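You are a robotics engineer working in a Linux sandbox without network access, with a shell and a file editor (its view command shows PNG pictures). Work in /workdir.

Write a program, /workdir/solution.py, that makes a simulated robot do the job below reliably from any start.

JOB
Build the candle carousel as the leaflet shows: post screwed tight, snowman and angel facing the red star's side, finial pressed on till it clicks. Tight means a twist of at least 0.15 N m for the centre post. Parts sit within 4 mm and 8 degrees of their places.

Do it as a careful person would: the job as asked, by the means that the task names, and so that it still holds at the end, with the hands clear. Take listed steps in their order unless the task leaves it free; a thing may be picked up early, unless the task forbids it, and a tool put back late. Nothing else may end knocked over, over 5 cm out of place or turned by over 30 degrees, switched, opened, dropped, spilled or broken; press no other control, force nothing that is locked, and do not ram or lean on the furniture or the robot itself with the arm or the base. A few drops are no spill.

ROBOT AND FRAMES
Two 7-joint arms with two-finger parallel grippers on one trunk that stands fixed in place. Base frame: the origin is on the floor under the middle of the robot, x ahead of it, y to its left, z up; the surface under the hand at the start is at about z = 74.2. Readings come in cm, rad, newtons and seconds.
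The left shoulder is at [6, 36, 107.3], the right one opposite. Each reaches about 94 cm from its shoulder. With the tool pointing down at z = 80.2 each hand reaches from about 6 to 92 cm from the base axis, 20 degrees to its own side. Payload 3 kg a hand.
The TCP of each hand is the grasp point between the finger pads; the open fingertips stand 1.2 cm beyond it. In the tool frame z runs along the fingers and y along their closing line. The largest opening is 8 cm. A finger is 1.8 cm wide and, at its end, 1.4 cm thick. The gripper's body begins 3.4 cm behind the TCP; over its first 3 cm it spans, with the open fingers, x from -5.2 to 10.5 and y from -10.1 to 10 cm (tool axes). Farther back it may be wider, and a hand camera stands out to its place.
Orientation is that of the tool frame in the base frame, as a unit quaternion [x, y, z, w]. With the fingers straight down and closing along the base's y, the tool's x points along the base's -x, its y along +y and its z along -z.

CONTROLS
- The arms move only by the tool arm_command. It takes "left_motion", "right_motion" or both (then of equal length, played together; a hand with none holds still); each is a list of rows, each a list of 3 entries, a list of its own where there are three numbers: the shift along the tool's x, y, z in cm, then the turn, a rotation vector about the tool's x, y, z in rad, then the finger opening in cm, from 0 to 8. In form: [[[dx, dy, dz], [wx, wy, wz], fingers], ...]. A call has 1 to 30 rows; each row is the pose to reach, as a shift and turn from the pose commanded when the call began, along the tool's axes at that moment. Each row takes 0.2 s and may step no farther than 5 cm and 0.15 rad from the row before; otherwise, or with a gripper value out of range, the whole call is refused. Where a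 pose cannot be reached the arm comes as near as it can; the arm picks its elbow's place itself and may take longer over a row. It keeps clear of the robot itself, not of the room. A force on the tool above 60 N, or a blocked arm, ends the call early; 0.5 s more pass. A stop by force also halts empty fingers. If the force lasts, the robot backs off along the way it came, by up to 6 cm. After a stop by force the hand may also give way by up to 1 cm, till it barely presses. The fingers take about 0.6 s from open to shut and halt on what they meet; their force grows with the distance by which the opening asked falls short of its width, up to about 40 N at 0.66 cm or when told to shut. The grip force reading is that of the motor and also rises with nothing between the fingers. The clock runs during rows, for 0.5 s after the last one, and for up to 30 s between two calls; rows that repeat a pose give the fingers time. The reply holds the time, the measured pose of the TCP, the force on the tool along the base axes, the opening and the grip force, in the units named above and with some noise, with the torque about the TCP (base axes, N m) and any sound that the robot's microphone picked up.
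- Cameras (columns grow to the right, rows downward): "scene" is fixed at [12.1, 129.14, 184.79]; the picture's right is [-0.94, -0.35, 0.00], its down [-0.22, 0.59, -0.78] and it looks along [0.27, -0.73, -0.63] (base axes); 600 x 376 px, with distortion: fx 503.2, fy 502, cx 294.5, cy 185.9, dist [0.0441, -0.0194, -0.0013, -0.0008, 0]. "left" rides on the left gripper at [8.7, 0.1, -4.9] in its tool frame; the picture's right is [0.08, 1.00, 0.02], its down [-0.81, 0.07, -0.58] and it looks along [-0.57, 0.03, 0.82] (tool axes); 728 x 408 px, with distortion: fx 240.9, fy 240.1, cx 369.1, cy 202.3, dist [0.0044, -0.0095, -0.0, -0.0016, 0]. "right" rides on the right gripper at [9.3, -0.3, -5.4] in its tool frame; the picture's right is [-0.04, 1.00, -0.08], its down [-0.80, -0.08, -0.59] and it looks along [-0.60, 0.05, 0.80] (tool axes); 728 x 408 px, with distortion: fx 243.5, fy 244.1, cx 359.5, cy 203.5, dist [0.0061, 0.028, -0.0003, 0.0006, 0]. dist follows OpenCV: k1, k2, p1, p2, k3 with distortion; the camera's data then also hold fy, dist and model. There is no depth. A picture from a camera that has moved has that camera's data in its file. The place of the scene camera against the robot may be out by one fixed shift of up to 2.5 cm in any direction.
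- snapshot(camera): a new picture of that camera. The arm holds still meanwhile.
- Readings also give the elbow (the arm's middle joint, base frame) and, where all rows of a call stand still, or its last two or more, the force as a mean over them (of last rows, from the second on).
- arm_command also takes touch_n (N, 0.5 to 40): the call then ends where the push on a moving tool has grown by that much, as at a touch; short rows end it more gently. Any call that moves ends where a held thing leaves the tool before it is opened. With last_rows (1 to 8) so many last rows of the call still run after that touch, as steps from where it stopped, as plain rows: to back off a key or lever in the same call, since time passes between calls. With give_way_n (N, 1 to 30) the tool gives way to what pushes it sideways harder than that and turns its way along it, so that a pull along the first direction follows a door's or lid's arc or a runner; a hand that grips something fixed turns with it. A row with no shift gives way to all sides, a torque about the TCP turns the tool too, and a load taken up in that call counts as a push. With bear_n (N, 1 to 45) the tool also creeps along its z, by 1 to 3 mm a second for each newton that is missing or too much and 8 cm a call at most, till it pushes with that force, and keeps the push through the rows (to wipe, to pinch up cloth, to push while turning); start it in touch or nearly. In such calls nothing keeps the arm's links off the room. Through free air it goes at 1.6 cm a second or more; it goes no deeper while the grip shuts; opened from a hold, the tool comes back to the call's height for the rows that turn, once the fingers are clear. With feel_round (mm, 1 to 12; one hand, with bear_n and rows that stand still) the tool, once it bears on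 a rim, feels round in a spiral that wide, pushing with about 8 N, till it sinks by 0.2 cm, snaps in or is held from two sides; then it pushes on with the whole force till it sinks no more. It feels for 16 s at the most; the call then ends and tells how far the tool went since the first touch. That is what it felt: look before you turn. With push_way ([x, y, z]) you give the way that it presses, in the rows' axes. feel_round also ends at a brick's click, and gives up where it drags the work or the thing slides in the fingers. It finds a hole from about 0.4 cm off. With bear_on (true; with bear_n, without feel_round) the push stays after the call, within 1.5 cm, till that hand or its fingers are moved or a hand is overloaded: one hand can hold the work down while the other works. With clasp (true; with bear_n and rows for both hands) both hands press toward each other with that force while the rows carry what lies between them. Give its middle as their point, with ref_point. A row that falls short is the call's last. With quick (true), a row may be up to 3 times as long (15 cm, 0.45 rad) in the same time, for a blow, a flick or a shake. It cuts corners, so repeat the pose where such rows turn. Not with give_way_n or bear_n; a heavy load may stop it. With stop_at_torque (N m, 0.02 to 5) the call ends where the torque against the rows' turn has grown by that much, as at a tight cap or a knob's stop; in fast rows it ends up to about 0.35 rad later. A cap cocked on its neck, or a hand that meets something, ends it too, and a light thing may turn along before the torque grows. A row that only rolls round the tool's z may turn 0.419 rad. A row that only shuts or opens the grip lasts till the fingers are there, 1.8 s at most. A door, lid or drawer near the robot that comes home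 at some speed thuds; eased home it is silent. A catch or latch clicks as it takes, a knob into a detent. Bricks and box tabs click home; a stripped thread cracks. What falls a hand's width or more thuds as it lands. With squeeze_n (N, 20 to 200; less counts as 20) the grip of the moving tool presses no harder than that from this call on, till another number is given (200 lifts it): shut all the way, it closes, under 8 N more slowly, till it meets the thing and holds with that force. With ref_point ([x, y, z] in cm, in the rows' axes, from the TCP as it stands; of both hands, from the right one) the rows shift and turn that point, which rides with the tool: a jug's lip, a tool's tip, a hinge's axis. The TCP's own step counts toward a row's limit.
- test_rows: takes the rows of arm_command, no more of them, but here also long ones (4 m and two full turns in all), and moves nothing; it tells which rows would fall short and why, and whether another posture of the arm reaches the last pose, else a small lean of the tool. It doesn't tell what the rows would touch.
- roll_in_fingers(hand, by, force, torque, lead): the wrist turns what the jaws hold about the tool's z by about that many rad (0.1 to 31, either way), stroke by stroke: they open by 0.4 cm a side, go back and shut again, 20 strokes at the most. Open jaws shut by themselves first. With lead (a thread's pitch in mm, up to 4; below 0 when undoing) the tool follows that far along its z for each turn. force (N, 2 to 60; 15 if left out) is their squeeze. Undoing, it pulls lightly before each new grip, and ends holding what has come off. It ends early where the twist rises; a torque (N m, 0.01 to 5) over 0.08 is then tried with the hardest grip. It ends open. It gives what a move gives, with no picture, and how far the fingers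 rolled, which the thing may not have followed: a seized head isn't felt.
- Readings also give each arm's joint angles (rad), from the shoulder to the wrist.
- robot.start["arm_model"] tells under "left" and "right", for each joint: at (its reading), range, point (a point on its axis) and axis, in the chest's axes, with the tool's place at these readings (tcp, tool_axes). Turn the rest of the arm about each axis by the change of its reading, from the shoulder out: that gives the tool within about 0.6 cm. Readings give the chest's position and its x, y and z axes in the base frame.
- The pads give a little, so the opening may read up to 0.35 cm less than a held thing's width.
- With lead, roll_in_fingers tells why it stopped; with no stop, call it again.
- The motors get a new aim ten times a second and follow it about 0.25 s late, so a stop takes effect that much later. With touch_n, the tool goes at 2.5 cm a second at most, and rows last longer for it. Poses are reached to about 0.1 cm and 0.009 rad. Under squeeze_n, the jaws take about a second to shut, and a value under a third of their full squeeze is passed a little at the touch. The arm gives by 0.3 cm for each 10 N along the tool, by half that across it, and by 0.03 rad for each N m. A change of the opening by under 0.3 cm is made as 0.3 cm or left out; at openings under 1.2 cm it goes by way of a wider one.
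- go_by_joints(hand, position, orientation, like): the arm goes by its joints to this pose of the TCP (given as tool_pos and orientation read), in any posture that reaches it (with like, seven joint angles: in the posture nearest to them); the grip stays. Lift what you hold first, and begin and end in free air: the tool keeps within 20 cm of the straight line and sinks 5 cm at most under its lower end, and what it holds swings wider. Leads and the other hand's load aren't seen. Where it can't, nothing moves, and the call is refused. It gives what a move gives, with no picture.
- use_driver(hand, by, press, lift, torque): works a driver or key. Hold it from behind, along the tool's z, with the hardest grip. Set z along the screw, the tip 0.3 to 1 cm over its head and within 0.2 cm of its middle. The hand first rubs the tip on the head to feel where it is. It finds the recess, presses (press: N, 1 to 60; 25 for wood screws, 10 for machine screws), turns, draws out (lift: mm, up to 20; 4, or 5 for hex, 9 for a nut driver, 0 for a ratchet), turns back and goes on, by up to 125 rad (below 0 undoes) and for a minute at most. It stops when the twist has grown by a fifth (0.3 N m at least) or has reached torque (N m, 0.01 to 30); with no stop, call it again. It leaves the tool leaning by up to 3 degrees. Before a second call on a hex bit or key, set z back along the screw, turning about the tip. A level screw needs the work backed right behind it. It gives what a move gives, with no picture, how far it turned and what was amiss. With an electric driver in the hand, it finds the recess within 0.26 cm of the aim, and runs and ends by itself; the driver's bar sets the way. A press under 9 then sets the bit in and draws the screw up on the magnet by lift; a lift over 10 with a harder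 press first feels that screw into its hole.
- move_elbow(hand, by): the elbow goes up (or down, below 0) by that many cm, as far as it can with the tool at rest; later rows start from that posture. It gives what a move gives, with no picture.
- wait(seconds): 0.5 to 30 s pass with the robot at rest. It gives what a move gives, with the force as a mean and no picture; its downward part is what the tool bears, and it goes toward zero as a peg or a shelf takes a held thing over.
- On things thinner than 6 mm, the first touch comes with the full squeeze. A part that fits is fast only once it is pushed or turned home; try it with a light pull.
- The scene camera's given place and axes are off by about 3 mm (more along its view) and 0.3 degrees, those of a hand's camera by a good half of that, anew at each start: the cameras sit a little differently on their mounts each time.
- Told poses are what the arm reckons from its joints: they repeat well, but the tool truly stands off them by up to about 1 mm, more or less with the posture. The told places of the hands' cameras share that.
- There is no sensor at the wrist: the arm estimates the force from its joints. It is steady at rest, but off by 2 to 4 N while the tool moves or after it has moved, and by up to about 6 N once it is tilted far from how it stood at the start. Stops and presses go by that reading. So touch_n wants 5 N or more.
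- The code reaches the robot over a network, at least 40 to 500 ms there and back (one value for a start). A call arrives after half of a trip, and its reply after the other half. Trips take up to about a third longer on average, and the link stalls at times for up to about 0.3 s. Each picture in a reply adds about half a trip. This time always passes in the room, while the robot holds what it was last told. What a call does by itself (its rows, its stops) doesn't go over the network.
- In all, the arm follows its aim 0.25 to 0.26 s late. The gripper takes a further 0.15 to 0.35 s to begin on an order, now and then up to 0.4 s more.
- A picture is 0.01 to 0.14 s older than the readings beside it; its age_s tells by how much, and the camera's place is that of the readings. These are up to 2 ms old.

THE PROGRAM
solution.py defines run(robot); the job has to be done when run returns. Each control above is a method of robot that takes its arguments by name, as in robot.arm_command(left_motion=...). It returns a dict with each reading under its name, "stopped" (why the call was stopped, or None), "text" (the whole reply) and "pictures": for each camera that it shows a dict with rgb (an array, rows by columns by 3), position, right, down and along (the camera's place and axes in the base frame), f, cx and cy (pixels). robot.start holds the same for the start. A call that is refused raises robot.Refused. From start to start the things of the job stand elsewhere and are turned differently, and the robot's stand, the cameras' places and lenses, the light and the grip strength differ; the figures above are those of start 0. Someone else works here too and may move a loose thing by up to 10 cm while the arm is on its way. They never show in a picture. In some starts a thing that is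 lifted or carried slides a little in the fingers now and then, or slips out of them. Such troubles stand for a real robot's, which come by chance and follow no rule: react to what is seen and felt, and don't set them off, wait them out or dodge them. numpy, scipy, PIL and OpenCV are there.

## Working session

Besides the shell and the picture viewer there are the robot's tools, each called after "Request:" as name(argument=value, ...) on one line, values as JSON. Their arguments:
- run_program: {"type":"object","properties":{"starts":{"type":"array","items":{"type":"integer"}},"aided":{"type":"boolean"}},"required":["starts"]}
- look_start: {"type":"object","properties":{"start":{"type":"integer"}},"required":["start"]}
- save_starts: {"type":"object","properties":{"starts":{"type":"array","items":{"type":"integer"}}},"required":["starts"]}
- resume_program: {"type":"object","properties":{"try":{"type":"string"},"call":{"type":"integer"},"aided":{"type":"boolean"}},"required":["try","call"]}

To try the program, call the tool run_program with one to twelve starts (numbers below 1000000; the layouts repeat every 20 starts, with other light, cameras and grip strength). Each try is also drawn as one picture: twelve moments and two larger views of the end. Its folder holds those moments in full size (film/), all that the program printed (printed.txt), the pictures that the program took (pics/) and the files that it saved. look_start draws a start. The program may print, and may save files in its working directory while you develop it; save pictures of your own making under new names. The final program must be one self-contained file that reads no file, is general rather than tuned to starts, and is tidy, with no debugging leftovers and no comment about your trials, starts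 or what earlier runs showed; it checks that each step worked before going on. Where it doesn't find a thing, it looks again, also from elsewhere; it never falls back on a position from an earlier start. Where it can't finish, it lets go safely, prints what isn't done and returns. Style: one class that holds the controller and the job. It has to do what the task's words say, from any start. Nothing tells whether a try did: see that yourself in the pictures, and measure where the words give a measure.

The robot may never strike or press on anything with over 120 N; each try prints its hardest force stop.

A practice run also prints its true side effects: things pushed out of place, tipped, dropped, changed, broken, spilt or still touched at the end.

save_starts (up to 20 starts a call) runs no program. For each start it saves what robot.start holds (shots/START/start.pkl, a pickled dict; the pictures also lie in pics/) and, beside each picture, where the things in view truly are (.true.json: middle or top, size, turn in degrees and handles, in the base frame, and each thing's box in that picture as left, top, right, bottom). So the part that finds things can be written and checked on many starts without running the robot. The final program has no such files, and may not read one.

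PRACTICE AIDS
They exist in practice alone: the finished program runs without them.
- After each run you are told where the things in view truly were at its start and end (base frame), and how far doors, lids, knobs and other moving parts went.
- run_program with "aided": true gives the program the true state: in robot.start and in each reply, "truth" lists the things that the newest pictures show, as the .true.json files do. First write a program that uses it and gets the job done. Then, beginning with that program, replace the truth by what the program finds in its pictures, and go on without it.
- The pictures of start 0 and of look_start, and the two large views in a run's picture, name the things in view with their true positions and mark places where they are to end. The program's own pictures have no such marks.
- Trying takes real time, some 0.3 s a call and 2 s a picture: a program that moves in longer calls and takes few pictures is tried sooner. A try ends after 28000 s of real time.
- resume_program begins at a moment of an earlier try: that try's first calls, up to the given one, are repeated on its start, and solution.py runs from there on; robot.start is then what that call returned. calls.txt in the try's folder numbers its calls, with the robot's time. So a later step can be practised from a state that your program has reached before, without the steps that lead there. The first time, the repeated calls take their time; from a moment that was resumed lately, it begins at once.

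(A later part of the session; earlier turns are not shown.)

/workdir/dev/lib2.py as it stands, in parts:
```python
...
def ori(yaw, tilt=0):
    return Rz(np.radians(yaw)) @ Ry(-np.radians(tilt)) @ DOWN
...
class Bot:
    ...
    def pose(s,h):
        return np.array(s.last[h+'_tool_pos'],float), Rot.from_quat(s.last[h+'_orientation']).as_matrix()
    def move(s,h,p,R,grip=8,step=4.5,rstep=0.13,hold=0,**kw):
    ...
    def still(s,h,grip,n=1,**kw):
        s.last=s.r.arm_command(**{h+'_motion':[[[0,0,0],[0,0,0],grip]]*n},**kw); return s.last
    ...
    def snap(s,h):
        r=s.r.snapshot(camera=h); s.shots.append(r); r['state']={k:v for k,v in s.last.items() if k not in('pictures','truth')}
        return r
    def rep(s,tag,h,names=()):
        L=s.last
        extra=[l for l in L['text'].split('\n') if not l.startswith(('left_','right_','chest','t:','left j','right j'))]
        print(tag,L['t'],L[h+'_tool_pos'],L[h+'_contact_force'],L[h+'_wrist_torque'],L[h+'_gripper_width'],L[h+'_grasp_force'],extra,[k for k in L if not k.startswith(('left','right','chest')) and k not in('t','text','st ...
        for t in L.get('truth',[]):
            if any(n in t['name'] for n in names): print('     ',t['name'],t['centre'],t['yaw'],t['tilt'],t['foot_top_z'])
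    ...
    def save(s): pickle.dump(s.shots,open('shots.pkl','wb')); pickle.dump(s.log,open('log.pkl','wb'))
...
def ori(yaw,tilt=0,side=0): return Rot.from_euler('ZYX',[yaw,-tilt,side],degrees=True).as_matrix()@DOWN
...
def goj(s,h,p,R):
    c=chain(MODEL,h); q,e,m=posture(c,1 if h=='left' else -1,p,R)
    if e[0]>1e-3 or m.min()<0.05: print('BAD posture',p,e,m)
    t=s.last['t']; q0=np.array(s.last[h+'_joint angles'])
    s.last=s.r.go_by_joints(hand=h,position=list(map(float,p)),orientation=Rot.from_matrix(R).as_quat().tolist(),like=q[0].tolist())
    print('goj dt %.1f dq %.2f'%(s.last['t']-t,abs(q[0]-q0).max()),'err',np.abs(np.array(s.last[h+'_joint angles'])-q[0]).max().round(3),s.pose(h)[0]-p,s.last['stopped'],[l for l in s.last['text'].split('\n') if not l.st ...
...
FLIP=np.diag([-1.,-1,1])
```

```bash
cd /workdir && ls && ls dev runs && cat dev/lib2.py && cat dev/cam.py dev/data.py dev/mont.py
```

```text
dev
pics
runs
shots
solution.py
start0
summ.py
dev:
cam.py
data.py
kin.py
lib0.py
lib1.py
lib2.py
mont.py

runs:
002_start0
003_start15
004_start15
005_start15
007_start15
008_start15
009_start15
010_start15
011_start20
011_start22
011_start25
011_start28
011_start33
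011_start37
import numpy as np, pickle, time
from scipy.spatial.transform import Rotation as Rot
np.set_printoptions(precision=3, suppress=True, linewidth=200)
DOWN = np.diag([-1., 1., -1.])
def rv(v): return Rot.from_rotvec(v).as_matrix()
def Rz(a): return rv([0,0,a])
def Ry(a): return rv([0,a,0])
def ori(yaw, tilt=0):
    return Rz(np.radians(yaw)) @ Ry(-np.radians(tilt)) @ DOWN
def swing_twist(h,p,R):
    z=R[:,2]; ax=np.cross([0,0,-1.],z); n=np.linalg.norm(ax)
    sw=ax/n*np.arctan2(n,-z[2]) if n>1e-9 else np.zeros(3)
    T=rv(sw).T@R@DOWN; tw=np.arctan2(T[1,0],T[0,0])
    sg=1 if h=='left' else -1
    mid=np.arctan2(p[1]-36*sg,p[0]-6)-sg*np.pi/4
    return sw,(tw-mid+np.pi)%(2*np.pi)-np.pi+mid
class Bot:
    def __init__(s, robot):
        s.r = robot; s.last = robot.start; s.shots=[]; s.cam={}; s.log=[]
        for h in ('left','right'):
            p=robot.start.get('pictures',{}).get(h) or robot.snapshot(camera=h)['pictures'][h]; P,R=s.pose(h)
            s.cam[h]=(R.T@(p['position']-P), R.T@np.array([p['right'],p['down'],p['along']]).T)
    def pose(s,h):
        return np.array(s.last[h+'_tool_pos'],float), Rot.from_quat(s.last[h+'_orientation']).as_matrix()
    def move(s,h,p,R,grip=8,step=4.5,rstep=0.13,hold=0,**kw):
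        p=np.array(p,float)
        for it in range(4):
            p0,R0=s.pose(h); s0,t0=swing_twist(h,p0,R0); s1,t1=swing_twist(h,p,R)
            n=int(max(1,np.ceil(np.linalg.norm(p-p0)/step),np.ceil((np.linalg.norm(s1-s0)+abs(t1-t0))/rstep)))
            rows=[]
            for k in range(1,n+1):
                f=k/n; Rk=rv(s0+(s1-s0)*f)@Rz(t0+(t1-t0)*f)@DOWN
                w=Rot.from_matrix(R0.T@Rk).as_rotvec()
                rows.append([(R0.T@(p-p0)*f).tolist(),w.tolist(),grip])
                if np.linalg.norm(w)>2.9 or len(rows)==30: break
            done=len(rows)==n
            s.last=s.r.arm_command(**{h+'_motion':(rows+[rows[-1]]*hold)[:30]},**kw)
            s.log.append({k:v for k,v in s.last.items() if k not in('pictures','truth')})
            if done or s.last['stopped']: break
        if s.last['stopped']: print('STOP',s.last['stopped'])
        elif np.linalg.norm(s.pose(h)[0]-p)>0.4 and 'bear_n' not in kw: print('SHORT',p,s.pose(h)[0])
        return s.last
    def still(s,h,grip,n=1,**kw):
        s.last=s.r.arm_command(**{h+'_motion':[[[0,0,0],[0,0,0],grip]]*n},**kw); return s.last
    def look(s,h,target,yaw,tilt,dist,grip=8):
        R=ori(yaw,tilt); cp,cR=s.cam[h]
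        s.move(h,np.array(target)-R@cR[:,2]*dist-R@cp,R,grip)
        return s.snap(h)
    def snap(s,h):
        r=s.r.snapshot(camera=h); s.shots.append(r); r['state']={k:v for k,v in s.last.items() if k not in('pictures','truth')}
        return r
    def rep(s,tag,h,names=()):
        L=s.last
        extra=[l for l in L['text'].split('\n') if not l.startswith(('left_','right_','chest','t:','left j','right j'))]
        print(tag,L['t'],L[h+'_tool_pos'],L[h+'_contact_force'],L[h+'_wrist_torque'],L[h+'_gripper_width'],L[h+'_grasp_force'],extra,[k for k in L if not k.startswith(('left','right','chest')) and k not in('t','text','stopped','truth','pictures')])
        for t in L.get('truth',[]):
            if any(n in t['name'] for n in names): print('     ',t['name'],t['centre'],t['yaw'],t['tilt'],t['foot_top_z'])
    def truth(s,name):
        return [t for t in (s.shots[-1] if s.shots else s.r.start)['truth'] if name in t['name']][0]
    def save(s): pickle.dump(s.shots,open('shots.pkl','wb')); pickle.dump(s.log,open('log.pkl','wb'))
import numpy as np, pickle
from scipy.spatial.transform import Rotation as Rot
np.set_printoptions(precision=2, suppress=True, linewidth=220)
def skew(a): return np.array([[0,-a[2],a[1]],[a[2],0,-a[0]],[-a[1],a[0],0]])
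def chain(st,h):
    m=st['arm_model'][h]; C=np.array(st['chest axes']).T; o=np.array(st['chest position'])
    ax=np.array(m['axis'])@C.T; ax/=np.linalg.norm(ax,axis=1)[:,None]
    return dict(at=np.array(m['at']),lim=np.array(m['range']),pt=np.array(m['point'])@C.T+o,ax=ax,tcp=C@m['tcp']+o,R=C@np.array(m['tool_axes']).T)
def fk(c,q):
    q=np.atleast_2d(q); n=len(q); R=np.tile(np.eye(3),(n,1,1)); t=np.zeros((n,3)); P=[];A=[]
    for j in range(7):
        P.append(R@c['pt'][j]+t); A.append(R@c['ax'][j]); K=skew(c['ax'][j]); d=(q[:,j]-c['at'][j])[:,None,None]
        R=R@(np.eye(3)+np.sin(d)*K+(1-np.cos(d))*(K@K)); t=P[-1]-R@c['pt'][j]
    return R@c['tcp']+t,R@c['R'],np.stack(P,1),np.stack(A,1)
def jac(c,q):
    p,R,P,A=fk(c,q)
    return p,R,np.concatenate([np.cross(A,p[:,None]-P)/30,A],2).transpose(0,2,1)
def ik(c,p,R,q,qref=None,it=60,pull=0.2,W=np.ones(7)):
    p=np.atleast_2d(p); R=R.reshape(-1,3,3); q=np.broadcast_to(q,(len(p),7)).copy()
    for i in range(it):
        p0,R0,J=jac(c,q); e=np.hstack([(p-p0)/30,Rot.from_matrix(R@R0.transpose(0,2,1)).as_rotvec()])
        z=pull*W*(qref-q)*(i<it-8) if qref is not None else np.zeros_like(q)
        dq=z+(J.transpose(0,2,1)@np.linalg.solve(J@J.transpose(0,2,1)+1e-3*np.eye(6),(e-(J@z[...,None])[...,0])[...,None]))[...,0]
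        dq*=np.minimum(1,0.3/np.abs(dq).max(1,keepdims=True).clip(1e-9))
        q=np.clip(q+dq,c['lim'][:,0],c['lim'][:,1])
    return q,np.linalg.norm(e,axis=1)
DOWN=np.diag([-1.,1,-1])
def ori(yaw,tilt=0,side=0): return Rot.from_euler('ZYX',[yaw,-tilt,side],degrees=True).as_matrix()@DOWN
def posture(c,sg,p,R,it=50):
    p=np.atleast_2d(p).astype(float); R=R.reshape(-1,3,3); n=len(p)
    w=p-20.7*R[:,:,2]-c['pt'][0]; az=np.arctan2(w[:,1],w[:,0])
    tw=np.arctan2(-R[:,1,0]-R[:,0,1],R[:,1,1]-R[:,0,0])
    q=np.tile([0,0.2,0,2.0,0,0.9,0],(n,1)); q[:,0]=-sg*az; q[:,6]=(sg*(tw-az)+np.pi*1.25)%(2*np.pi)-np.pi*1.25
    lo,hi=c['lim'].T
    for i in range(it):
        p0,R0,J=jac(c,q); e=np.hstack([(p-p0)/30,Rot.from_matrix(R@R0.transpose(0,2,1)).as_rotvec()])
        z=(-q*[0,0,.25,0,.03,0,0]+0.8*((lo+0.5-q).clip(0)-(q-hi+0.5).clip(0)))*(i<it-6)
        dq=z+(J.transpose(0,2,1)@np.linalg.solve(J@J.transpose(0,2,1)+1e-3*np.eye(6),(e-(J@z[...,None])[...,0])[...,None]))[...,0]
        dq*=np.minimum(1,0.3/np.abs(dq).max(1,keepdims=True).clip(1e-9))
        q=q+dq; q[:,3]=q[:,3].clip(0.55)
    return q,np.linalg.norm(e,axis=1),np.minimum(q-lo,hi-q)
MODEL= {'arm_model': {'left': {'at': [0.14399, -0.10664, 0.1028, 2.17765, 0.01309, 1.06709, 0.23876], 'range': [[-2.86234, 2.86234], [-1.72788, 1.72788], [-2.86234, 2.86234], [0.10472, 3.03687], [-2.86234, 2.86234], [-0.57596, 3.12414], [-3.64774, 2.07694]], 'point': [[6.0, 36.0, 0.0], [6.0, 36.0, 0.0], [2.67, 36.48, 31.42], [10.63, 34.47, 32.29], [47.17, 25.42, 21.1], [47.17, 25.42, 21.1], [55.74, 23.31, 10.43]], 'axis': [[0.0, 0.0, -1.0], [0.1434, 0.9897, 0.0], [0.1053, -0.0153, -0.9943], [0.2437, 0.9698, 0.0109], [-0.8521, 0.2087, 0.48], [0.2376, 0.9714, -0.0005], [-0.0028, 0.0012, 1.0]], 'slides': [False, False, False, False, False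, False, False], 'tcp': [55.77, 23.3, 0.43], 'tool_axes': [[-1.0, 0.0012, -0.0028], [0.0012, 1.0, -0.0012], [0.0028, -0.0012, -1.0]]}, 'right': {'at': [0.33929, 0.07173, 0.08552, 2.18323, -0.00785, 0.88733, 0.42987], 'range': [[-2.86234, 2.86234], [-1.72788, 1.72788], [-2.86234, 2.86234], [0.10472, 3.03687], [-2.86234, 2.86234], [-0.57596, 3.12414], [-3.64774, 2.07694]], 'point': [[6.0, -36.0, 0.0], [6.0, -36.0, 0.0], [8.13, -35.25, 31.52], [15.63, -31.85, 30.93], [47.46, -17.34, 13.07], [47.46, -17.34, 13.07], [55.45, -13.68, 2.37]], 'axis': [[0.0, 0.0, 1.0], [-0.3329, 0.943, 0.0], [0.0675, 0.0238, 0.9974], [-0.412, 0.9112, 0.0061], [0.7047, 0.3229, -0.6317], [-0.4165, 0.9091, 0.0001], [-0.0003, -0.0001, -1.0]], 'slides': [False, False, False, False, False, False, False], 'tcp': [55.45, -13.68, -7.63], 'tool_axes': [[-1.0, 0.0002, 0.0003], [0.0002, 1.0, -0.0001], [-0.0003, -0.0001, -1.0]]}}, 'chest axes': [[1.0, 0.0, 0.0], [0.0, 1.0, 0.0], [0.0, 0.0, 1.0]], 'chest position': [0.0, -0.01, 107.31]}
def goj(s,h,p,R):
    c=chain(MODEL,h); q,e,m=posture(c,1 if h=='left' else -1,p,R)
    if e[0]>1e-3 or m.min()<0.05: print('BAD posture',p,e,m)
    t=s.last['t']; q0=np.array(s.last[h+'_joint angles'])
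    s.last=s.r.go_by_joints(hand=h,position=list(map(float,p)),orientation=Rot.from_matrix(R).as_quat().tolist(),like=q[0].tolist())
    print('goj dt %.1f dq %.2f'%(s.last['t']-t,abs(q[0]-q0).max()),'err',np.abs(np.array(s.last[h+'_joint angles'])-q[0]).max().round(3),s.pose(h)[0]-p,s.last['stopped'],[l for l in s.last['text'].split('\n') if not l.startswith(('left_','right_','chest','t:','left j','right j'))])
Bot.goj=goj
FLIP=np.diag([-1.,-1,1])
import numpy as np, cv2, pickle
from scipy.spatial.transform import Rotation as Rot
np.set_printoptions(precision=3, suppress=True, linewidth=200)
def proj(p,X):
    X=np.asarray(X,float); A=np.array([p['right'],p['down'],p['along']]); c=(X-p['position'])@A.T
    x=c[...,0]/c[...,2]; y=c[...,1]/c[...,2]; k1,k2,p1,p2,k3=p['dist']; r2=x*x+y*y; g=1+k1*r2+k2*r2*r2
    return np.stack([p['f']*(x*g+2*p1*x*y+p2*(r2+2*x*x))+p['cx'],p['fy']*(y*g+p1*(r2+2*y*y)+2*p2*x*y)+p['cy']],-1)
def rect(p,o,u,v,ur,vr,ppc=40,grid=1,gamma=0.7):
    us=np.arange(ur[0],ur[1],1/ppc); vs=np.arange(vr[1],vr[0],-1/ppc)
    X=np.array(o)+us[None,:,None]*np.array(u)+vs[:,None,None]*np.array(v)
    m=proj(p,X).astype(np.float32); im=cv2.remap(p['rgb'],m[...,0],m[...,1],cv2.INTER_CUBIC)
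    im=(255*(im/255.)**gamma).astype(np.uint8)
    if grid:
        ov=im.copy()
        for a in np.arange(np.ceil(ur[0]/grid)*grid,ur[1],grid):
            i=int(round((a-ur[0])*ppc)); cv2.line(ov,(i,0),(i,im.shape[0]),(0,255,255),1); cv2.putText(im,'%g'%a,(i+1,10),0,0.35,(255,255,0));cv2.putText(ov,'%g'%a,(i+1,10),0,0.35,(255,255,0))
        for a in np.arange(np.ceil(vr[0]/grid)*grid,vr[1],grid):
            i=int(round((vr[1]-a)*ppc)); cv2.line(ov,(0,i),(im.shape[1],i),(0,255,255),1); cv2.putText(im,'%g'%a,(1,i-1),0,0.35,(255,255,0));cv2.putText(ov,'%g'%a,(1,i-1),0,0.35,(255,255,0))
        im=cv2.addWeighted(im,0.72,ov,0.28,0)
    return im
def side(p,o,axis,ur,vr,**k):
    axis=np.array(axis,float); u=np.cross(np.array(o)-p['position'],axis); u/=np.linalg.norm(u)
    return rect(p,o,u,axis,ur,vr,**k)
def hcat(ims):
    h=max(i.shape[0] for i in ims); return np.hstack([np.pad(i,((0,h-i.shape[0]),(0,2),(0,0))) for i in ims])
def vcat(ims):
    w=max(i.shape[1] for i in ims); return np.vstack([np.pad(i,((0,2),(0,w-i.shape[1]),(0,0))) for i in ims])
def save(f,im): cv2.imwrite(f,im[...,::-1])
import json,pickle
def truth(s):
    th={}
    for c in ('scene','left','right'):
        for t in json.load(open(f'/workdir/shots/{s}/pics/000_{c}.true.json'))['things']:
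            th[(t['name'],tuple(t['centre']))]=t
    return [th[k] for k in sorted(th)]
def start(s): return pickle.load(open(f'/workdir/shots/{s}/start.pkl','rb'))
import sys, numpy as np
from PIL import Image, ImageDraw
def mont(files,out,cols=2,rot=True,scale=1.0,crop=None):
    ims=[]
    for f in files:
        im=Image.open(f).convert('RGB')
        if crop: im=im.crop(crop)
        if rot: im=im.rotate(180)
        im=im.resize((int(im.width*scale),int(im.height*scale)),Image.LANCZOS)
        ImageDraw.Draw(im).text((3,3),f.split('/')[-1],fill=(255,255,0)); ims.append(im)
    w=max(i.width for i in ims);h=max(i.height for i in ims);rows=(len(ims)+cols-1)//cols
    M=Image.new('RGB',(w*cols,h*rows))
    for k,i in enumerate(ims): M.paste(i,(k%cols*w,k//cols*h))
    M.save(out)
if __name__=='__main__':
    mont(sys.argv[4:],sys.argv[1],int(sys.argv[2]),scale=float(sys.argv[3]))
```

```bash
cd /workdir && sed -n '/^def run/,$p' solution.py; ls runs/011_start20 runs/011_start20/pics; cat runs/011_start20/printed.txt | head -40; cat shots/20/pics/*scene.true.json | head -80
```

```text
def run(robot):
    b=Bot(robot)
    base=np.array(b.truth('base')['centre'])
    for h,sg in (('right',-1),('left',1)):
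        b.goj(h,[45,sg*45,106],ori(0))
    for h,sg in (('right',-1),('left',1)):
        for yaw,dx,dy,back in ((90,-3,22,4),(0,-3,22,10),(-90,-3,22,6),(-170,0,20,5),(-140,-14,12,0)):
            a=np.radians(sg*yaw); p=np.array([base[0]+dx-back*np.cos(a),base[1]+sg*dy-back*np.sin(a),101.5])
            sh=np.array([6,sg*36,101.5]); d=np.linalg.norm(p-sh); p=sh+(p-sh)*np.clip(d,38,74)/d
            if yaw==90: yaw=70
            b.goj(h,p,ori(sg*yaw)); b.snap(h)
        if sg<0: b.goj(h,[45,sg*45,106],ori(90))
    b.save()
runs/011_start20:
calls.txt
film
film.png
log.pkl
pics
printed.txt
shots.pkl
solution.py

runs/011_start20/pics:
000_left.json
000_left.png
000_right.json
000_right.png
000_scene.json
000_scene.png
005_right.json
005_right.png
007_right.json
007_right.png
010_right.json
010_right.png
012_right.json
012_right.png
015_right.json
015_right.png
019_left.json
019_left.png
021_left.json
021_left.png
024_left.json
024_left.png
026_left.json
026_left.png
029_left.json
029_left.png
{"time_s": 0.0, "things": [{"name": "carousel base", "centre": [65.9, 4.7, 76.1], "size": [19.2, 19.2, 3.8], "yaw": -100.0, "tilt": 0, "foot_top_z": [74.2, 78.0], "box": [249, 148, 342, 239]}, {"name": "fan wheel", "centre": [69.9, 33.9, 76.5], "size": [15.5, 15.5, 2.7], "yaw": -68.0, "tilt": 0, "foot_top_z": [75.1, 77.8], "box": [114, 195, 193, 262]}, {"name": "wooden tree", "centre": [68.4, -14.1, 78.5], "size": [3.1, 3.1, 6.7], "yaw": -25.0, "tilt": 0, "foot_top_z": [75.1, 81.8], "box": [366, 135, 381, 154]}, {"name": "wooden snowman", "centre": [61.7, -16.5, 78.3], "size": [3.0, 3.0, 6.3], "yaw": 113.0, "tilt": 0, "foot_top_z": [75.1, 81.5], "box": [390, 159, 407, 177]}, {"name": "wooden angel", "centre": [61.3, -31.3, 75.4], "size": [3.7, 2.6, 6.0], "yaw": -11.0, "tilt": 93, "foot_top_z":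 [73.2, 77.7], "box": [444, 135, 476, 154]}, {"name": "thin candle", "centre": [51.9, -19.8, 78.5], "size": [1.3, 1.3, 6.7], "yaw": 57.0, "tilt": 0, "foot_top_z": [75.1, 81.8], "box": [430, 196, 444, 210]}, {"name": "thin candle", "centre": [59.2, -19.9, 78.5], "size": [1.3, 1.3, 6.7], "yaw": 46.0, "tilt": 0, "foot_top_z": [75.1, 81.8], "box": [414, 163, 426, 177]}, {"name": "thin candle", "centre": [66.0, -19.3, 78.5], "size": [1.3, 1.3, 6.7], "yaw": -147.0, "tilt": 0, "foot_top_z": [75.1, 81.8], "box": [397, 135, 408, 151]}, {"name": "thin candle", "centre": [69.6, -18.9, 78.5], "size": [1.3, 1.3, 6.7], "yaw": 108.0, "tilt": 0, "foot_top_z": [75.1, 81.8], "box": [387, 120, 398, 138]}, {"name": "centre post", "centre": [56.2, 29.8, 84.3], "size": [2.5, 2.5, 18.3], "yaw": 106.0, "tilt": 0, "foot_top_z": [75.1, 93.4]}, {"name": "brass finial", "centre": [56.0, 38.8, 76.1], "size": [2.0, 2.0, 3.3], "yaw": 26.0, "tilt": 85, "foot_top_z": [75.0, 77.3]}, {"name": "fan board", "centre": [66.0, 34.3, 75.6], "size": [17.3, 25.0, 2.8], "yaw": -95.0, "tilt": 0, "foot_top_z": [74.2, 77.0], "box": [102, 181, 203, 328]}, {"name": "candle board", "centre": [62.3, -16.8, 75.3], "size": [13.5, 21.2, 2.0], "yaw": -96.0, "tilt": 0, "foot_top_z": [74.2, 76.3], "box": [350, 115, 445, 226]}]}
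```

```bash
cd /workdir && python dev/mont.py /tmp/a.png 3 0.9 $(ls runs/011_start20/pics/*.png | tail -n +2)
```

```text
(no output)
```

View /tmp/a.png

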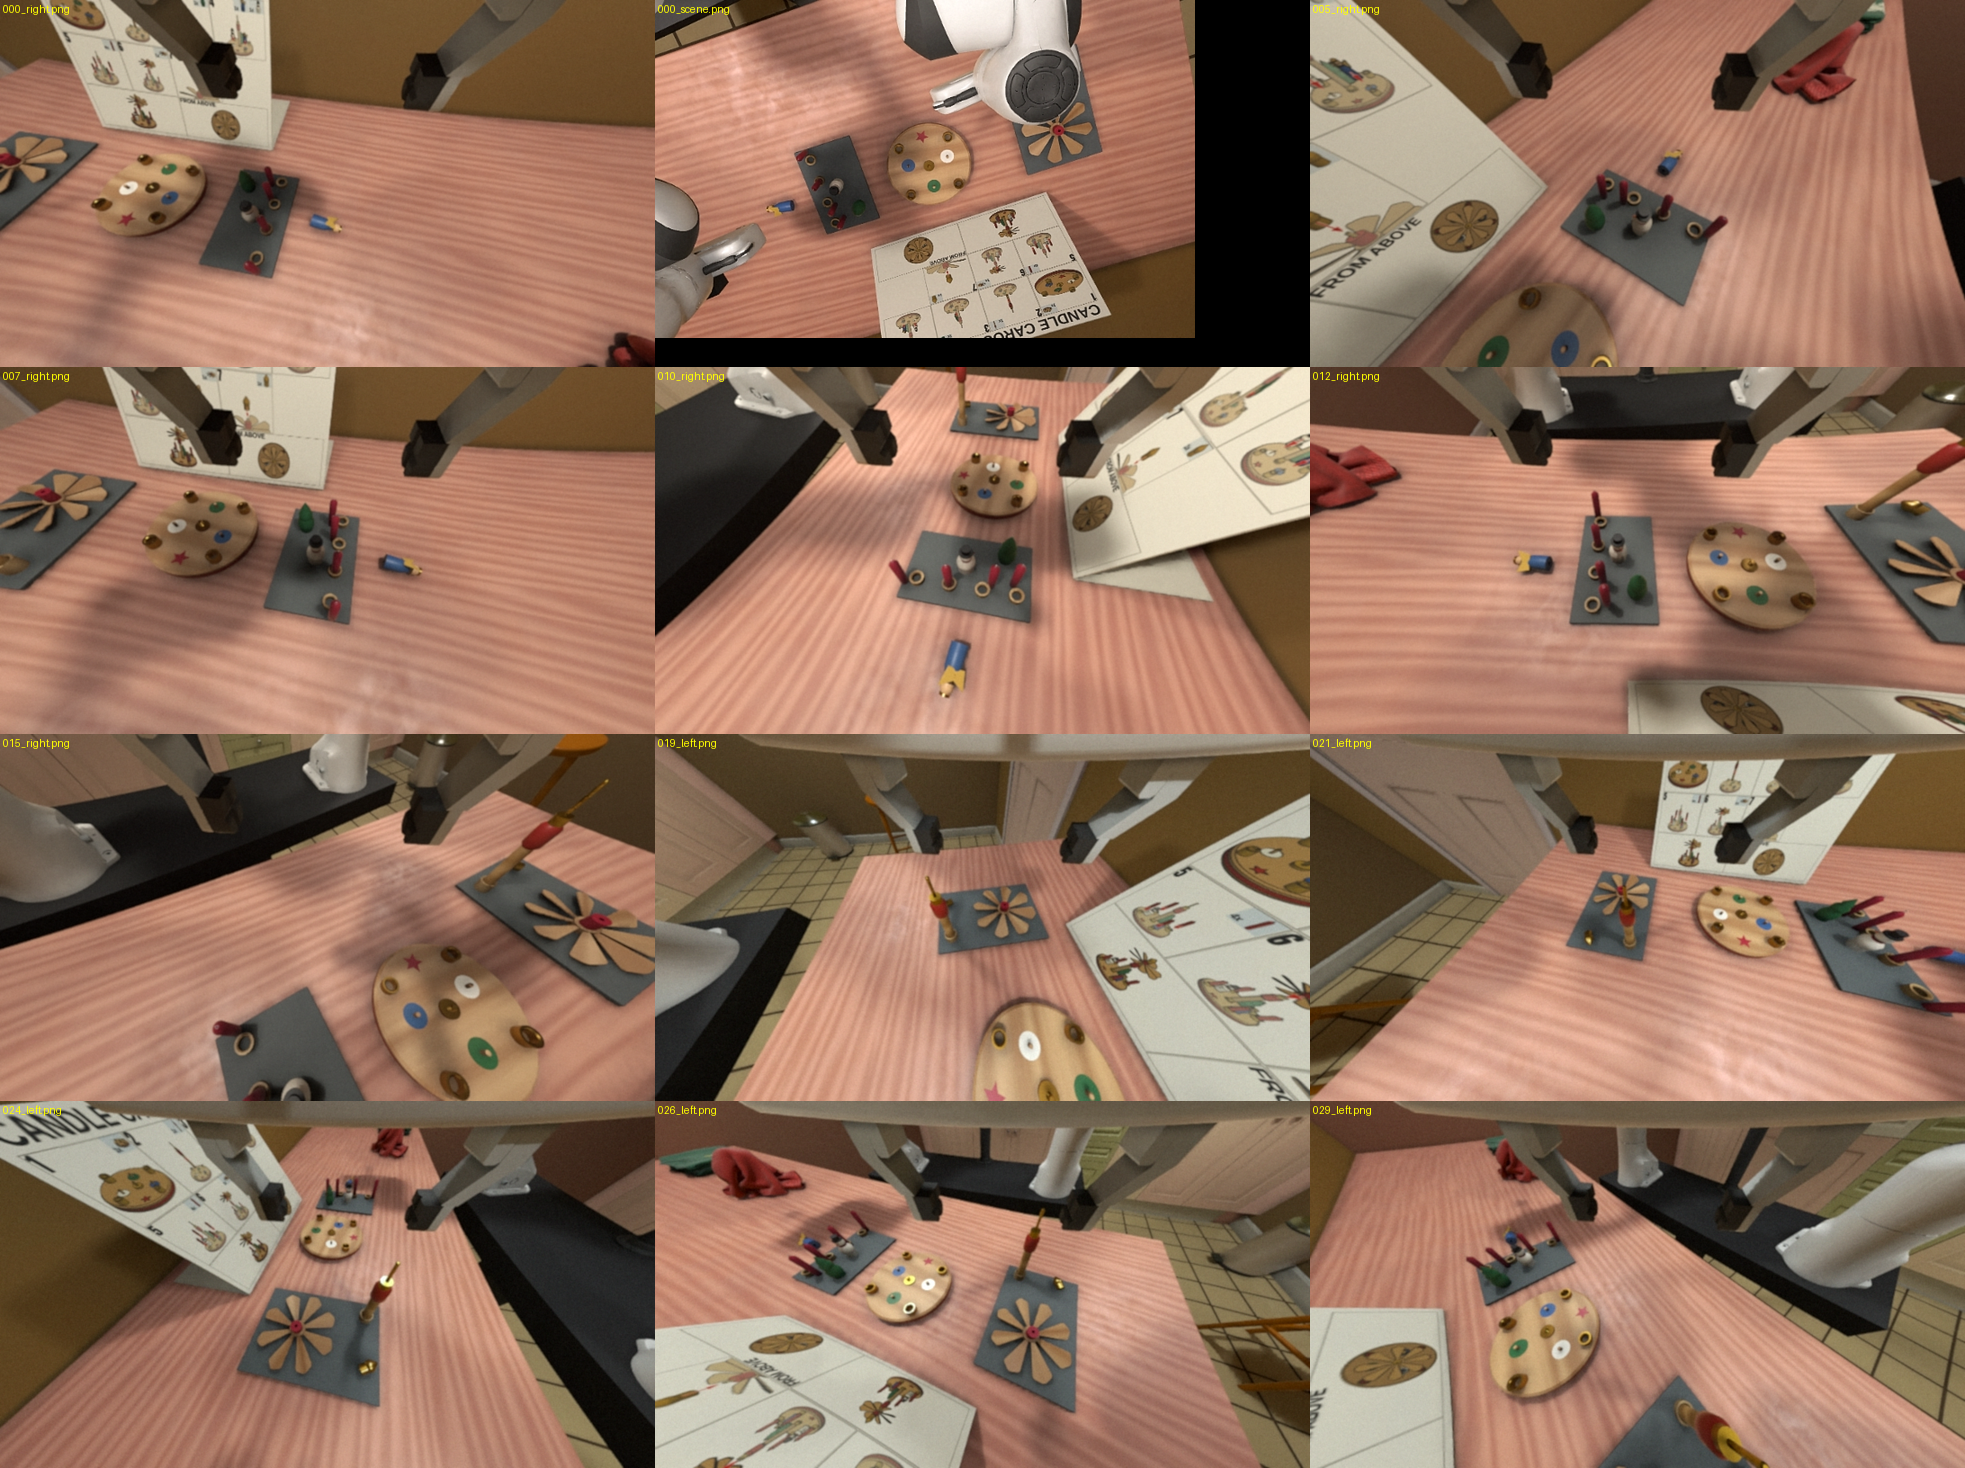

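```bash
cd /workdir && tail -5 runs/010_start15/calls.txt; cat runs/010_start15/calls.txt | wc -l; python - <<'E'
import pickle
S=pickle.load(open('runs/010_start15/shots.pkl','rb'))
d={}
for s in S:
    for t in s['truth']: d[(t['name'], tuple(t['centre']) if 'thin' in t['name'] else 0)]=t
for k,t in d.items(): print(t['name'],t['centre'],t['yaw'],t['tilt'],t['foot_top_z'])
print({k:v for k,v in S[-1]['state'].items() if k!='text'})
E
sed -n '/^def run/,$p' runs/010_start15/solution.py
```

```text
210 538.0 s snapshot
211 540.4 s arm_command
212 540.6 s snapshot
213 542.4 s arm_command
214 545.5 s go_by_joints
214
carousel base [45.6, 8.7, 75.8] 154.0 0 [73.8, 77.8]
fan wheel [69.3, 42.0, 76.2] 132.0 0 [74.7, 77.6]
wooden tree [48.2, -22.0, 77.4] -33.0 0 [73.8, 81.0]
wooden snowman [39.9, -35.1, 77.2] 92.0 0 [73.8, 80.6]
wooden angel [52.0, -36.9, 77.0] 178.0 0 [73.8, 80.2]
thin candle [64.6, -14.0, 78.3] 16.0 0 [74.7, 81.9]
thin candle [69.9, -9.3, 78.3] 96.0 0 [74.7, 81.9]
thin candle [74.9, -12.1, 78.3] 149.0 0 [74.7, 81.9]
thin candle [80.7, -7.7, 78.3] 94.0 0 [74.7, 81.9]
centre post [45.6, 8.7, 86.5] 111.0 0 [76.7, 96.3]
brass finial [55.6, 37.4, 75.8] -40.0 82 [74.2, 77.4]
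candle board [71.3, -7.5, 74.9] -69.0 0 [73.8, 75.9]
fan board [67.1, 37.8, 75.3] -87.0 0 [73.8, 76.8]
carousel leaflet [96.4, 20.5, 87.7] -83.0 0 [73.8, 101.6]
{'stopped': None, 't': 540.4, 'left_tool_pos': [68.0, 40.04, 84.86], 'left_orientation': [0.817, 0.569, 0.071, -0.053], 'left_contact_force': [3.0, 0.5, -1.4], 'left_wrist_torque': [-0.24, 0.14, -0.12], 'left_gripper_width': 7.97, 'left_grasp_force': 0.0, 'left_joint angles': [0.25, 0.531, -0.298, 1.997, -0.031, 0.576, -1.904], 'left_elbow': [28.71, 32.7, 130.5], 'right_tool_pos': [39.98, -35.02, 100.02], 'right_orientation': [-0.001, 1.0, 0.0, -0.001], 'right_contact_force': [-0.3, 3.0, -0.8], 'right_wrist_torque': [-0.33, -0.03, 0.01], 'right_gripper_width': 8.0, 'right_grasp_force': 0.1, 'right_joint angles': [0.037, -0.56, -0.007, 2.812, -0.005, 0.892, 0.031], 'right_elbow': [-3.81, -36.38, 138.51], "left joints allow a turn about the tool's z of": [2.269, -4.538], 'chest position': [-0.01, -0.03, 107.31], 'chest axes': [[1.0, -0.0001, 0.0], [0.0001, 1.0, 0.0002], [0.0, -0.0002, 1.0]]}
def run(robot):
    b=Bot(robot); zt=73.8
    print(b.last['text']); P,R=b.pose('left'); print(b.move('left',P-R[:,2]*8,R)['text']); b.move('left',P-R[:,2]*8+[0,0,18],R)
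    b.goj('left',[40,45,108],ori(0))
    h='right'
    def look(h,tgt,yaw,tilt,dist,first=False):
        R=ori(yaw,tilt); cp,cR=b.cam[h]; p=np.array(tgt)-R@cR[:,2]*dist-R@cp
        if first: b.goj(h,p+[0,0,6],R)
        b.move(h,p,R); b.snap(h)
    for name,c,top,dst,dz in (('snowman',(60.1,-7.1),81.5,(48,-22),0.3),('angel',(69.6,-3.8),81.1,(48,-22),0.5),('tree',(75.3,-1.3),81.9,(48,-22),2.4)):
        b.goj(h,[c[0],c[1],top+10],ori(0))
        b.move(h,[c[0],c[1],top+3],ori(0),grip=4.5)
        b.move(h,[c[0],c[1],top-dz],ori(0),grip=4.5,step=1)
        b.still(h,0,squeeze_n=20); b.snap(h); b.rep('grip',h,[name])
        b.move(h,[c[0],c[1],top+10],ori(0),grip=0,step=2); b.rep('lift',h,[name])
        b.goj(h,[52,-18,108],ori(60,0)); b.goj(h,[52,-8,110],ori(110,85))
        b.goj('left',[45,25,116],ori(-90,55)); b.look("left",[50,-2.5,109.5],-70,55,13)
        b.move('left',[45,25,116],ori(-90,55))
        b.goj(h,[*dst,top+20],ori(0))
        b.move(h,[*dst,top-dz-0.9],ori(0),grip=0,step=2); b.rep('set',h,[name])
        b.still(h,8)
        b.move(h,[*dst,top+6],ori(0))
        if name!='tree':
            for k,yaw in enumerate((-80,-30,20,70,120,170,215)):
                look(h,[*dst,zt+3.5],yaw,25 if yaw in(20,) else 35,13,k==0)
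        else: look(h,[*dst,zt+3.5],100,40,14,True)
        P,R=b.pose(h); b.move(h,P+[0,0,8],R)
        b.goj(h,[*dst,top+8],ori(0)); c=b.truth(name)['centre']; print(b.truth(name))
        if name=='tree': break
        b.move(h,[c[0],c[1],top-dz-0.9],ori(0),grip=4.5,step=1.5); b.still(h,0)
        d2=(40,-35) if name=='snowman' else (52,-37)
        b.move(h,[c[0],c[1],top+1],ori(0),0); b.move(h,[*d2,top+1],ori(0),0); b.move(h,[*d2,top-dz-0.9],ori(0),0,step=1); b.still(h,6); b.move(h,[*d2,top+10],ori(0),6)
    look(h,[64.6,-14,78.3],20,30,14,True)
    P,R=b.pose(h); b.move(h,P+[0,0,8],R)
    b.goj(h,[40,-35,100],ori(0)); b.snap(h)
    h='left'
    b.goj(h,[45,48,108],ori(0))
    b.goj(h,[52,46,100],ori(-80,15)); look(h,[55.6,37.4,75.8],-80,15,13)
    P,R=b.pose(h); b.move(h,P+[0,3,20],R)
    look(h,[69.3,42,76.5],-110,40,14,True)
    look(h,[69.3,42,76.5],-110,-10,16)
    P,R=b.pose(h); b.move(h,P+[0,0,20],R)
    b.goj(h,[45,48,108],ori(0))
    b.save()
```

```bash
cd /workdir && cat dev/lib2.py > solution.py && cat >> solution.py <<'E'
def settle(b,h,p,R,g):
    for i in range(3):
        b.move(h,p,R,grip=g,step=2,hold=1)
        if np.linalg.norm(b.pose(h)[0]-p)<0.02: break
def run(robot):
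    b=Bot(robot); zt=73.8; s=1.035; h='right'
    c=np.array([45.6,8.7]); a=np.radians(154); u=np.array([np.cos(a),np.sin(a)]); v=np.array([-u[1],u[0]])
    R=ori(64,35); z=R[:,2]
    p=np.array([48.2,-22,zt+2.3])
    b.goj(h,p-z*14,R); b.move(h,p-z*4,R,5); b.move(h,p,R,5,step=1); settle(b,h,p,R,5)
    b.still(h,0,squeeze_n=40); b.snap(h); b.rep('grip',h,['tree'])
    b.move(h,p+[0,0,10],R,0)
    t=np.array([*(c+5.2*s*v),zt+2.3+2.3*s])
    b.move(h,t+[0,0,8],R,0); b.move(h,t+[0,0,2],R,0); b.snap(h); b.rep('over',h,['tree'])
    b.goj('left',[58,22,100],ori(-120,55)@FLIP if 0 else ori(-130,30))
    b.snap('left')
    for d in [(0,0),(-.1,0),(.1,0),(0,.1),(0,-.1),(-.2,0),(.2,0),(0,.2),(0,-.2),(0.3,0),(-.3,0),(0,.3),(0,-.3)]:
        q=t+[*d,0]
        settle(b,h,q+[0,0,1.6],R,0)
        b.move(h,q+[0,0,0.3],R,0,step=0.15,touch_n=5)
        print(d,b.pose(h)[0]-t); b.rep('try',h,['tree','base'])
    b.move(h,t+[0,0,2],R,0); b.snap(h)
    b.save()
E
```

```text
(no output)
```

Request:
resume_program(try="runs/010_start15", call=214, aided=true)

```text
start 15: the program ran to its end; ended at 641 s after 69 calls; force stops 1, the hardest at 114 N; side effects: cc tree is still touched; picture: runs/012_start15/film.png
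truly, at the start (base frame, cm): carousel base middle [70.6, 15.1, 75.8], turned -95.0 degrees; fan wheel middle [69.3, 42.0, 76.2], turned 132.0 degrees; wooden tree middle [75.3, -1.3, 78.3], turned -33.0 degrees; wooden snowman middle [60.1, -7.1, 78.1], turned 92.0 degrees; wooden angel middle [69.6, -3.8, 77.9], turned 145.0 degrees; thin candle middle [64.6, -14.0, 78.3], turned 16.0 degrees; thin candle middle [69.9, -9.3, 78.3], turned 96.0 degrees; thin candle middle [74.9, -12.1, 78.3], turned 149.0 degrees; thin candle middle [80.7, -7.7, 78.3], turned 94.0 degrees; centre post middle [57.4, 31.5, 84.5], turned 57.0 degrees; brass finial middle [55.2, 37.5, 75.8], turned -110.0 degrees; candle board middle [71.3, -7.5, 74.9], turned -69.0 degrees; fan board middle [67.1, 37.8, 75.3], turned -87.0 degrees
truly, at the end (base frame, cm): carousel base middle [45.5, 8.6, 75.8], turned 154.0 degrees; fan wheel middle [69.3, 42.0, 76.2], turned 132.0 degrees; wooden tree middle [43.2, 3.8, 81.8], turned -37.0 degrees; wooden snowman middle [36.2, -34.4, 77.2], turned 119.0 degrees; wooden angel middle [52.0, -36.9, 77.0], turned 178.0 degrees; thin candle middle [64.6, -14.0, 78.3], turned 16.0 degrees; thin candle middle [69.9, -9.3, 78.3], turned 96.0 degrees; thin candle middle [74.9, -12.1, 78.3], turned 149.0 degrees; thin candle middle [80.7, -7.7, 78.3], turned 94.0 degrees; centre post middle [45.5, 8.6, 86.5], turned 111.0 degrees; brass finial middle [55.6, 37.4, 75.8], turned -40.0 degrees; candle board middle [71.3, -7.5, 74.9], turned -69.0 degrees; fan board middle [67.1, 37.8, 75.3], turned -87.0 degrees; carousel leaflet middle [96.4, 20.5, 87.7], turned -83.0 degrees
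ed; the commanded pose now lies on the row's line, as far along as the tool got
(0.3, 0) [0.34 0.04 1.21]
try 623.8 [43.58, 3.9, 79.69] [-0.2, 2.5, -0.6] [-0.28, 0.07, 0.16] 3.16 39.9 ['stops so far: 1, the hardest at 114 N', "stopped in row 5 (right hand): the force on the tool changed by as much as was asked; the commanded pose now lies on the row's line, as far along as the tool got"] ['stops so far', 'stopped in row 5 (right hand)']
      carousel base [45.5, 8.6, 75.8] 154.0 0 [73.8, 77.8]
      wooden tree [43.5, 3.9, 81.0] -37.0 1 [77.4, 84.6]
STOP stopped in row 5 (right hand): the force on the tool changed by as much as was asked; the commanded pose now lies on the row's line, as far along as the tool got
(-0.3, 0) [-0.33 -0.05  1.19]
try 628.9 [42.91, 3.81, 79.67] [-0.6, 2.9, 0.0] [-0.34, -0.04, 0.17] 3.16 40.9 ['stops so far: 1, the hardest at 114 N', "stopped in row 5 (right hand): the force on the tool changed by as much as was asked; the commanded pose now lies on the row's line, as far along as the tool got"] ['stops so far', 'stopped in row 5 (right hand)']
      carousel base [45.5, 8.6, 75.8] 154.0 0 [73.8, 77.8]
      wooden tree [42.9, 3.8, 81.0] -37.0 0 [77.4, 84.6]
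STOP stopped in row 5 (right hand): the force on the tool changed by as much as was asked; the commanded pose now lies on the row's line, as far along as the tool got
(0, 0.3) [0.06 0.29 1.2 ]
try 634.1 [43.3, 4.15, 79.68] [-0.6, 2.6, 0.6] [-0.32, -0.11, 0.07] 3.16 40.0 ['stops so far: 1, the hardest at 114 N', "stopped in row 5 (right hand): the force on the tool changed by as much as was asked; the commanded pose now lies on the row's line, as far along as the tool got"] ['stops so far', 'stopped in row 5 (right hand)']
      carousel base [45.5, 8.6, 75.8] 154.0 0 [73.8, 77.8]
      wooden tree [43.3, 4.1, 81.0] -37.0 1 [77.4, 84.6]
STOP stopped in row 5 (right hand): the force on the tool changed by as much as was asked; the commanded pose now lies on the row's line, as far along as the tool got
(0, -0.3) [ 0.05 -0.35  1.21]
try 639.4 [43.29, 3.51, 79.69] [-1.5, 3.8, -0.1] [-0.35, -0.21, 0.12] 3.16 40.2 ['stops so far: 1, the hardest at 114 N', "stopped in row 5 (right hand): the force on the tool changed by as much as was asked; the commanded pose now lies on the row's line, as far along as the tool got"] ['stops so far', 'stopped in row 5 (right hand)']
      carousel base [45.5, 8.6, 75.8] 154.0 0 [73.8, 77.8]
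      wooden tree [43.3, 3.5, 81.0] -37.0 1 [77.4, 84.6]
```

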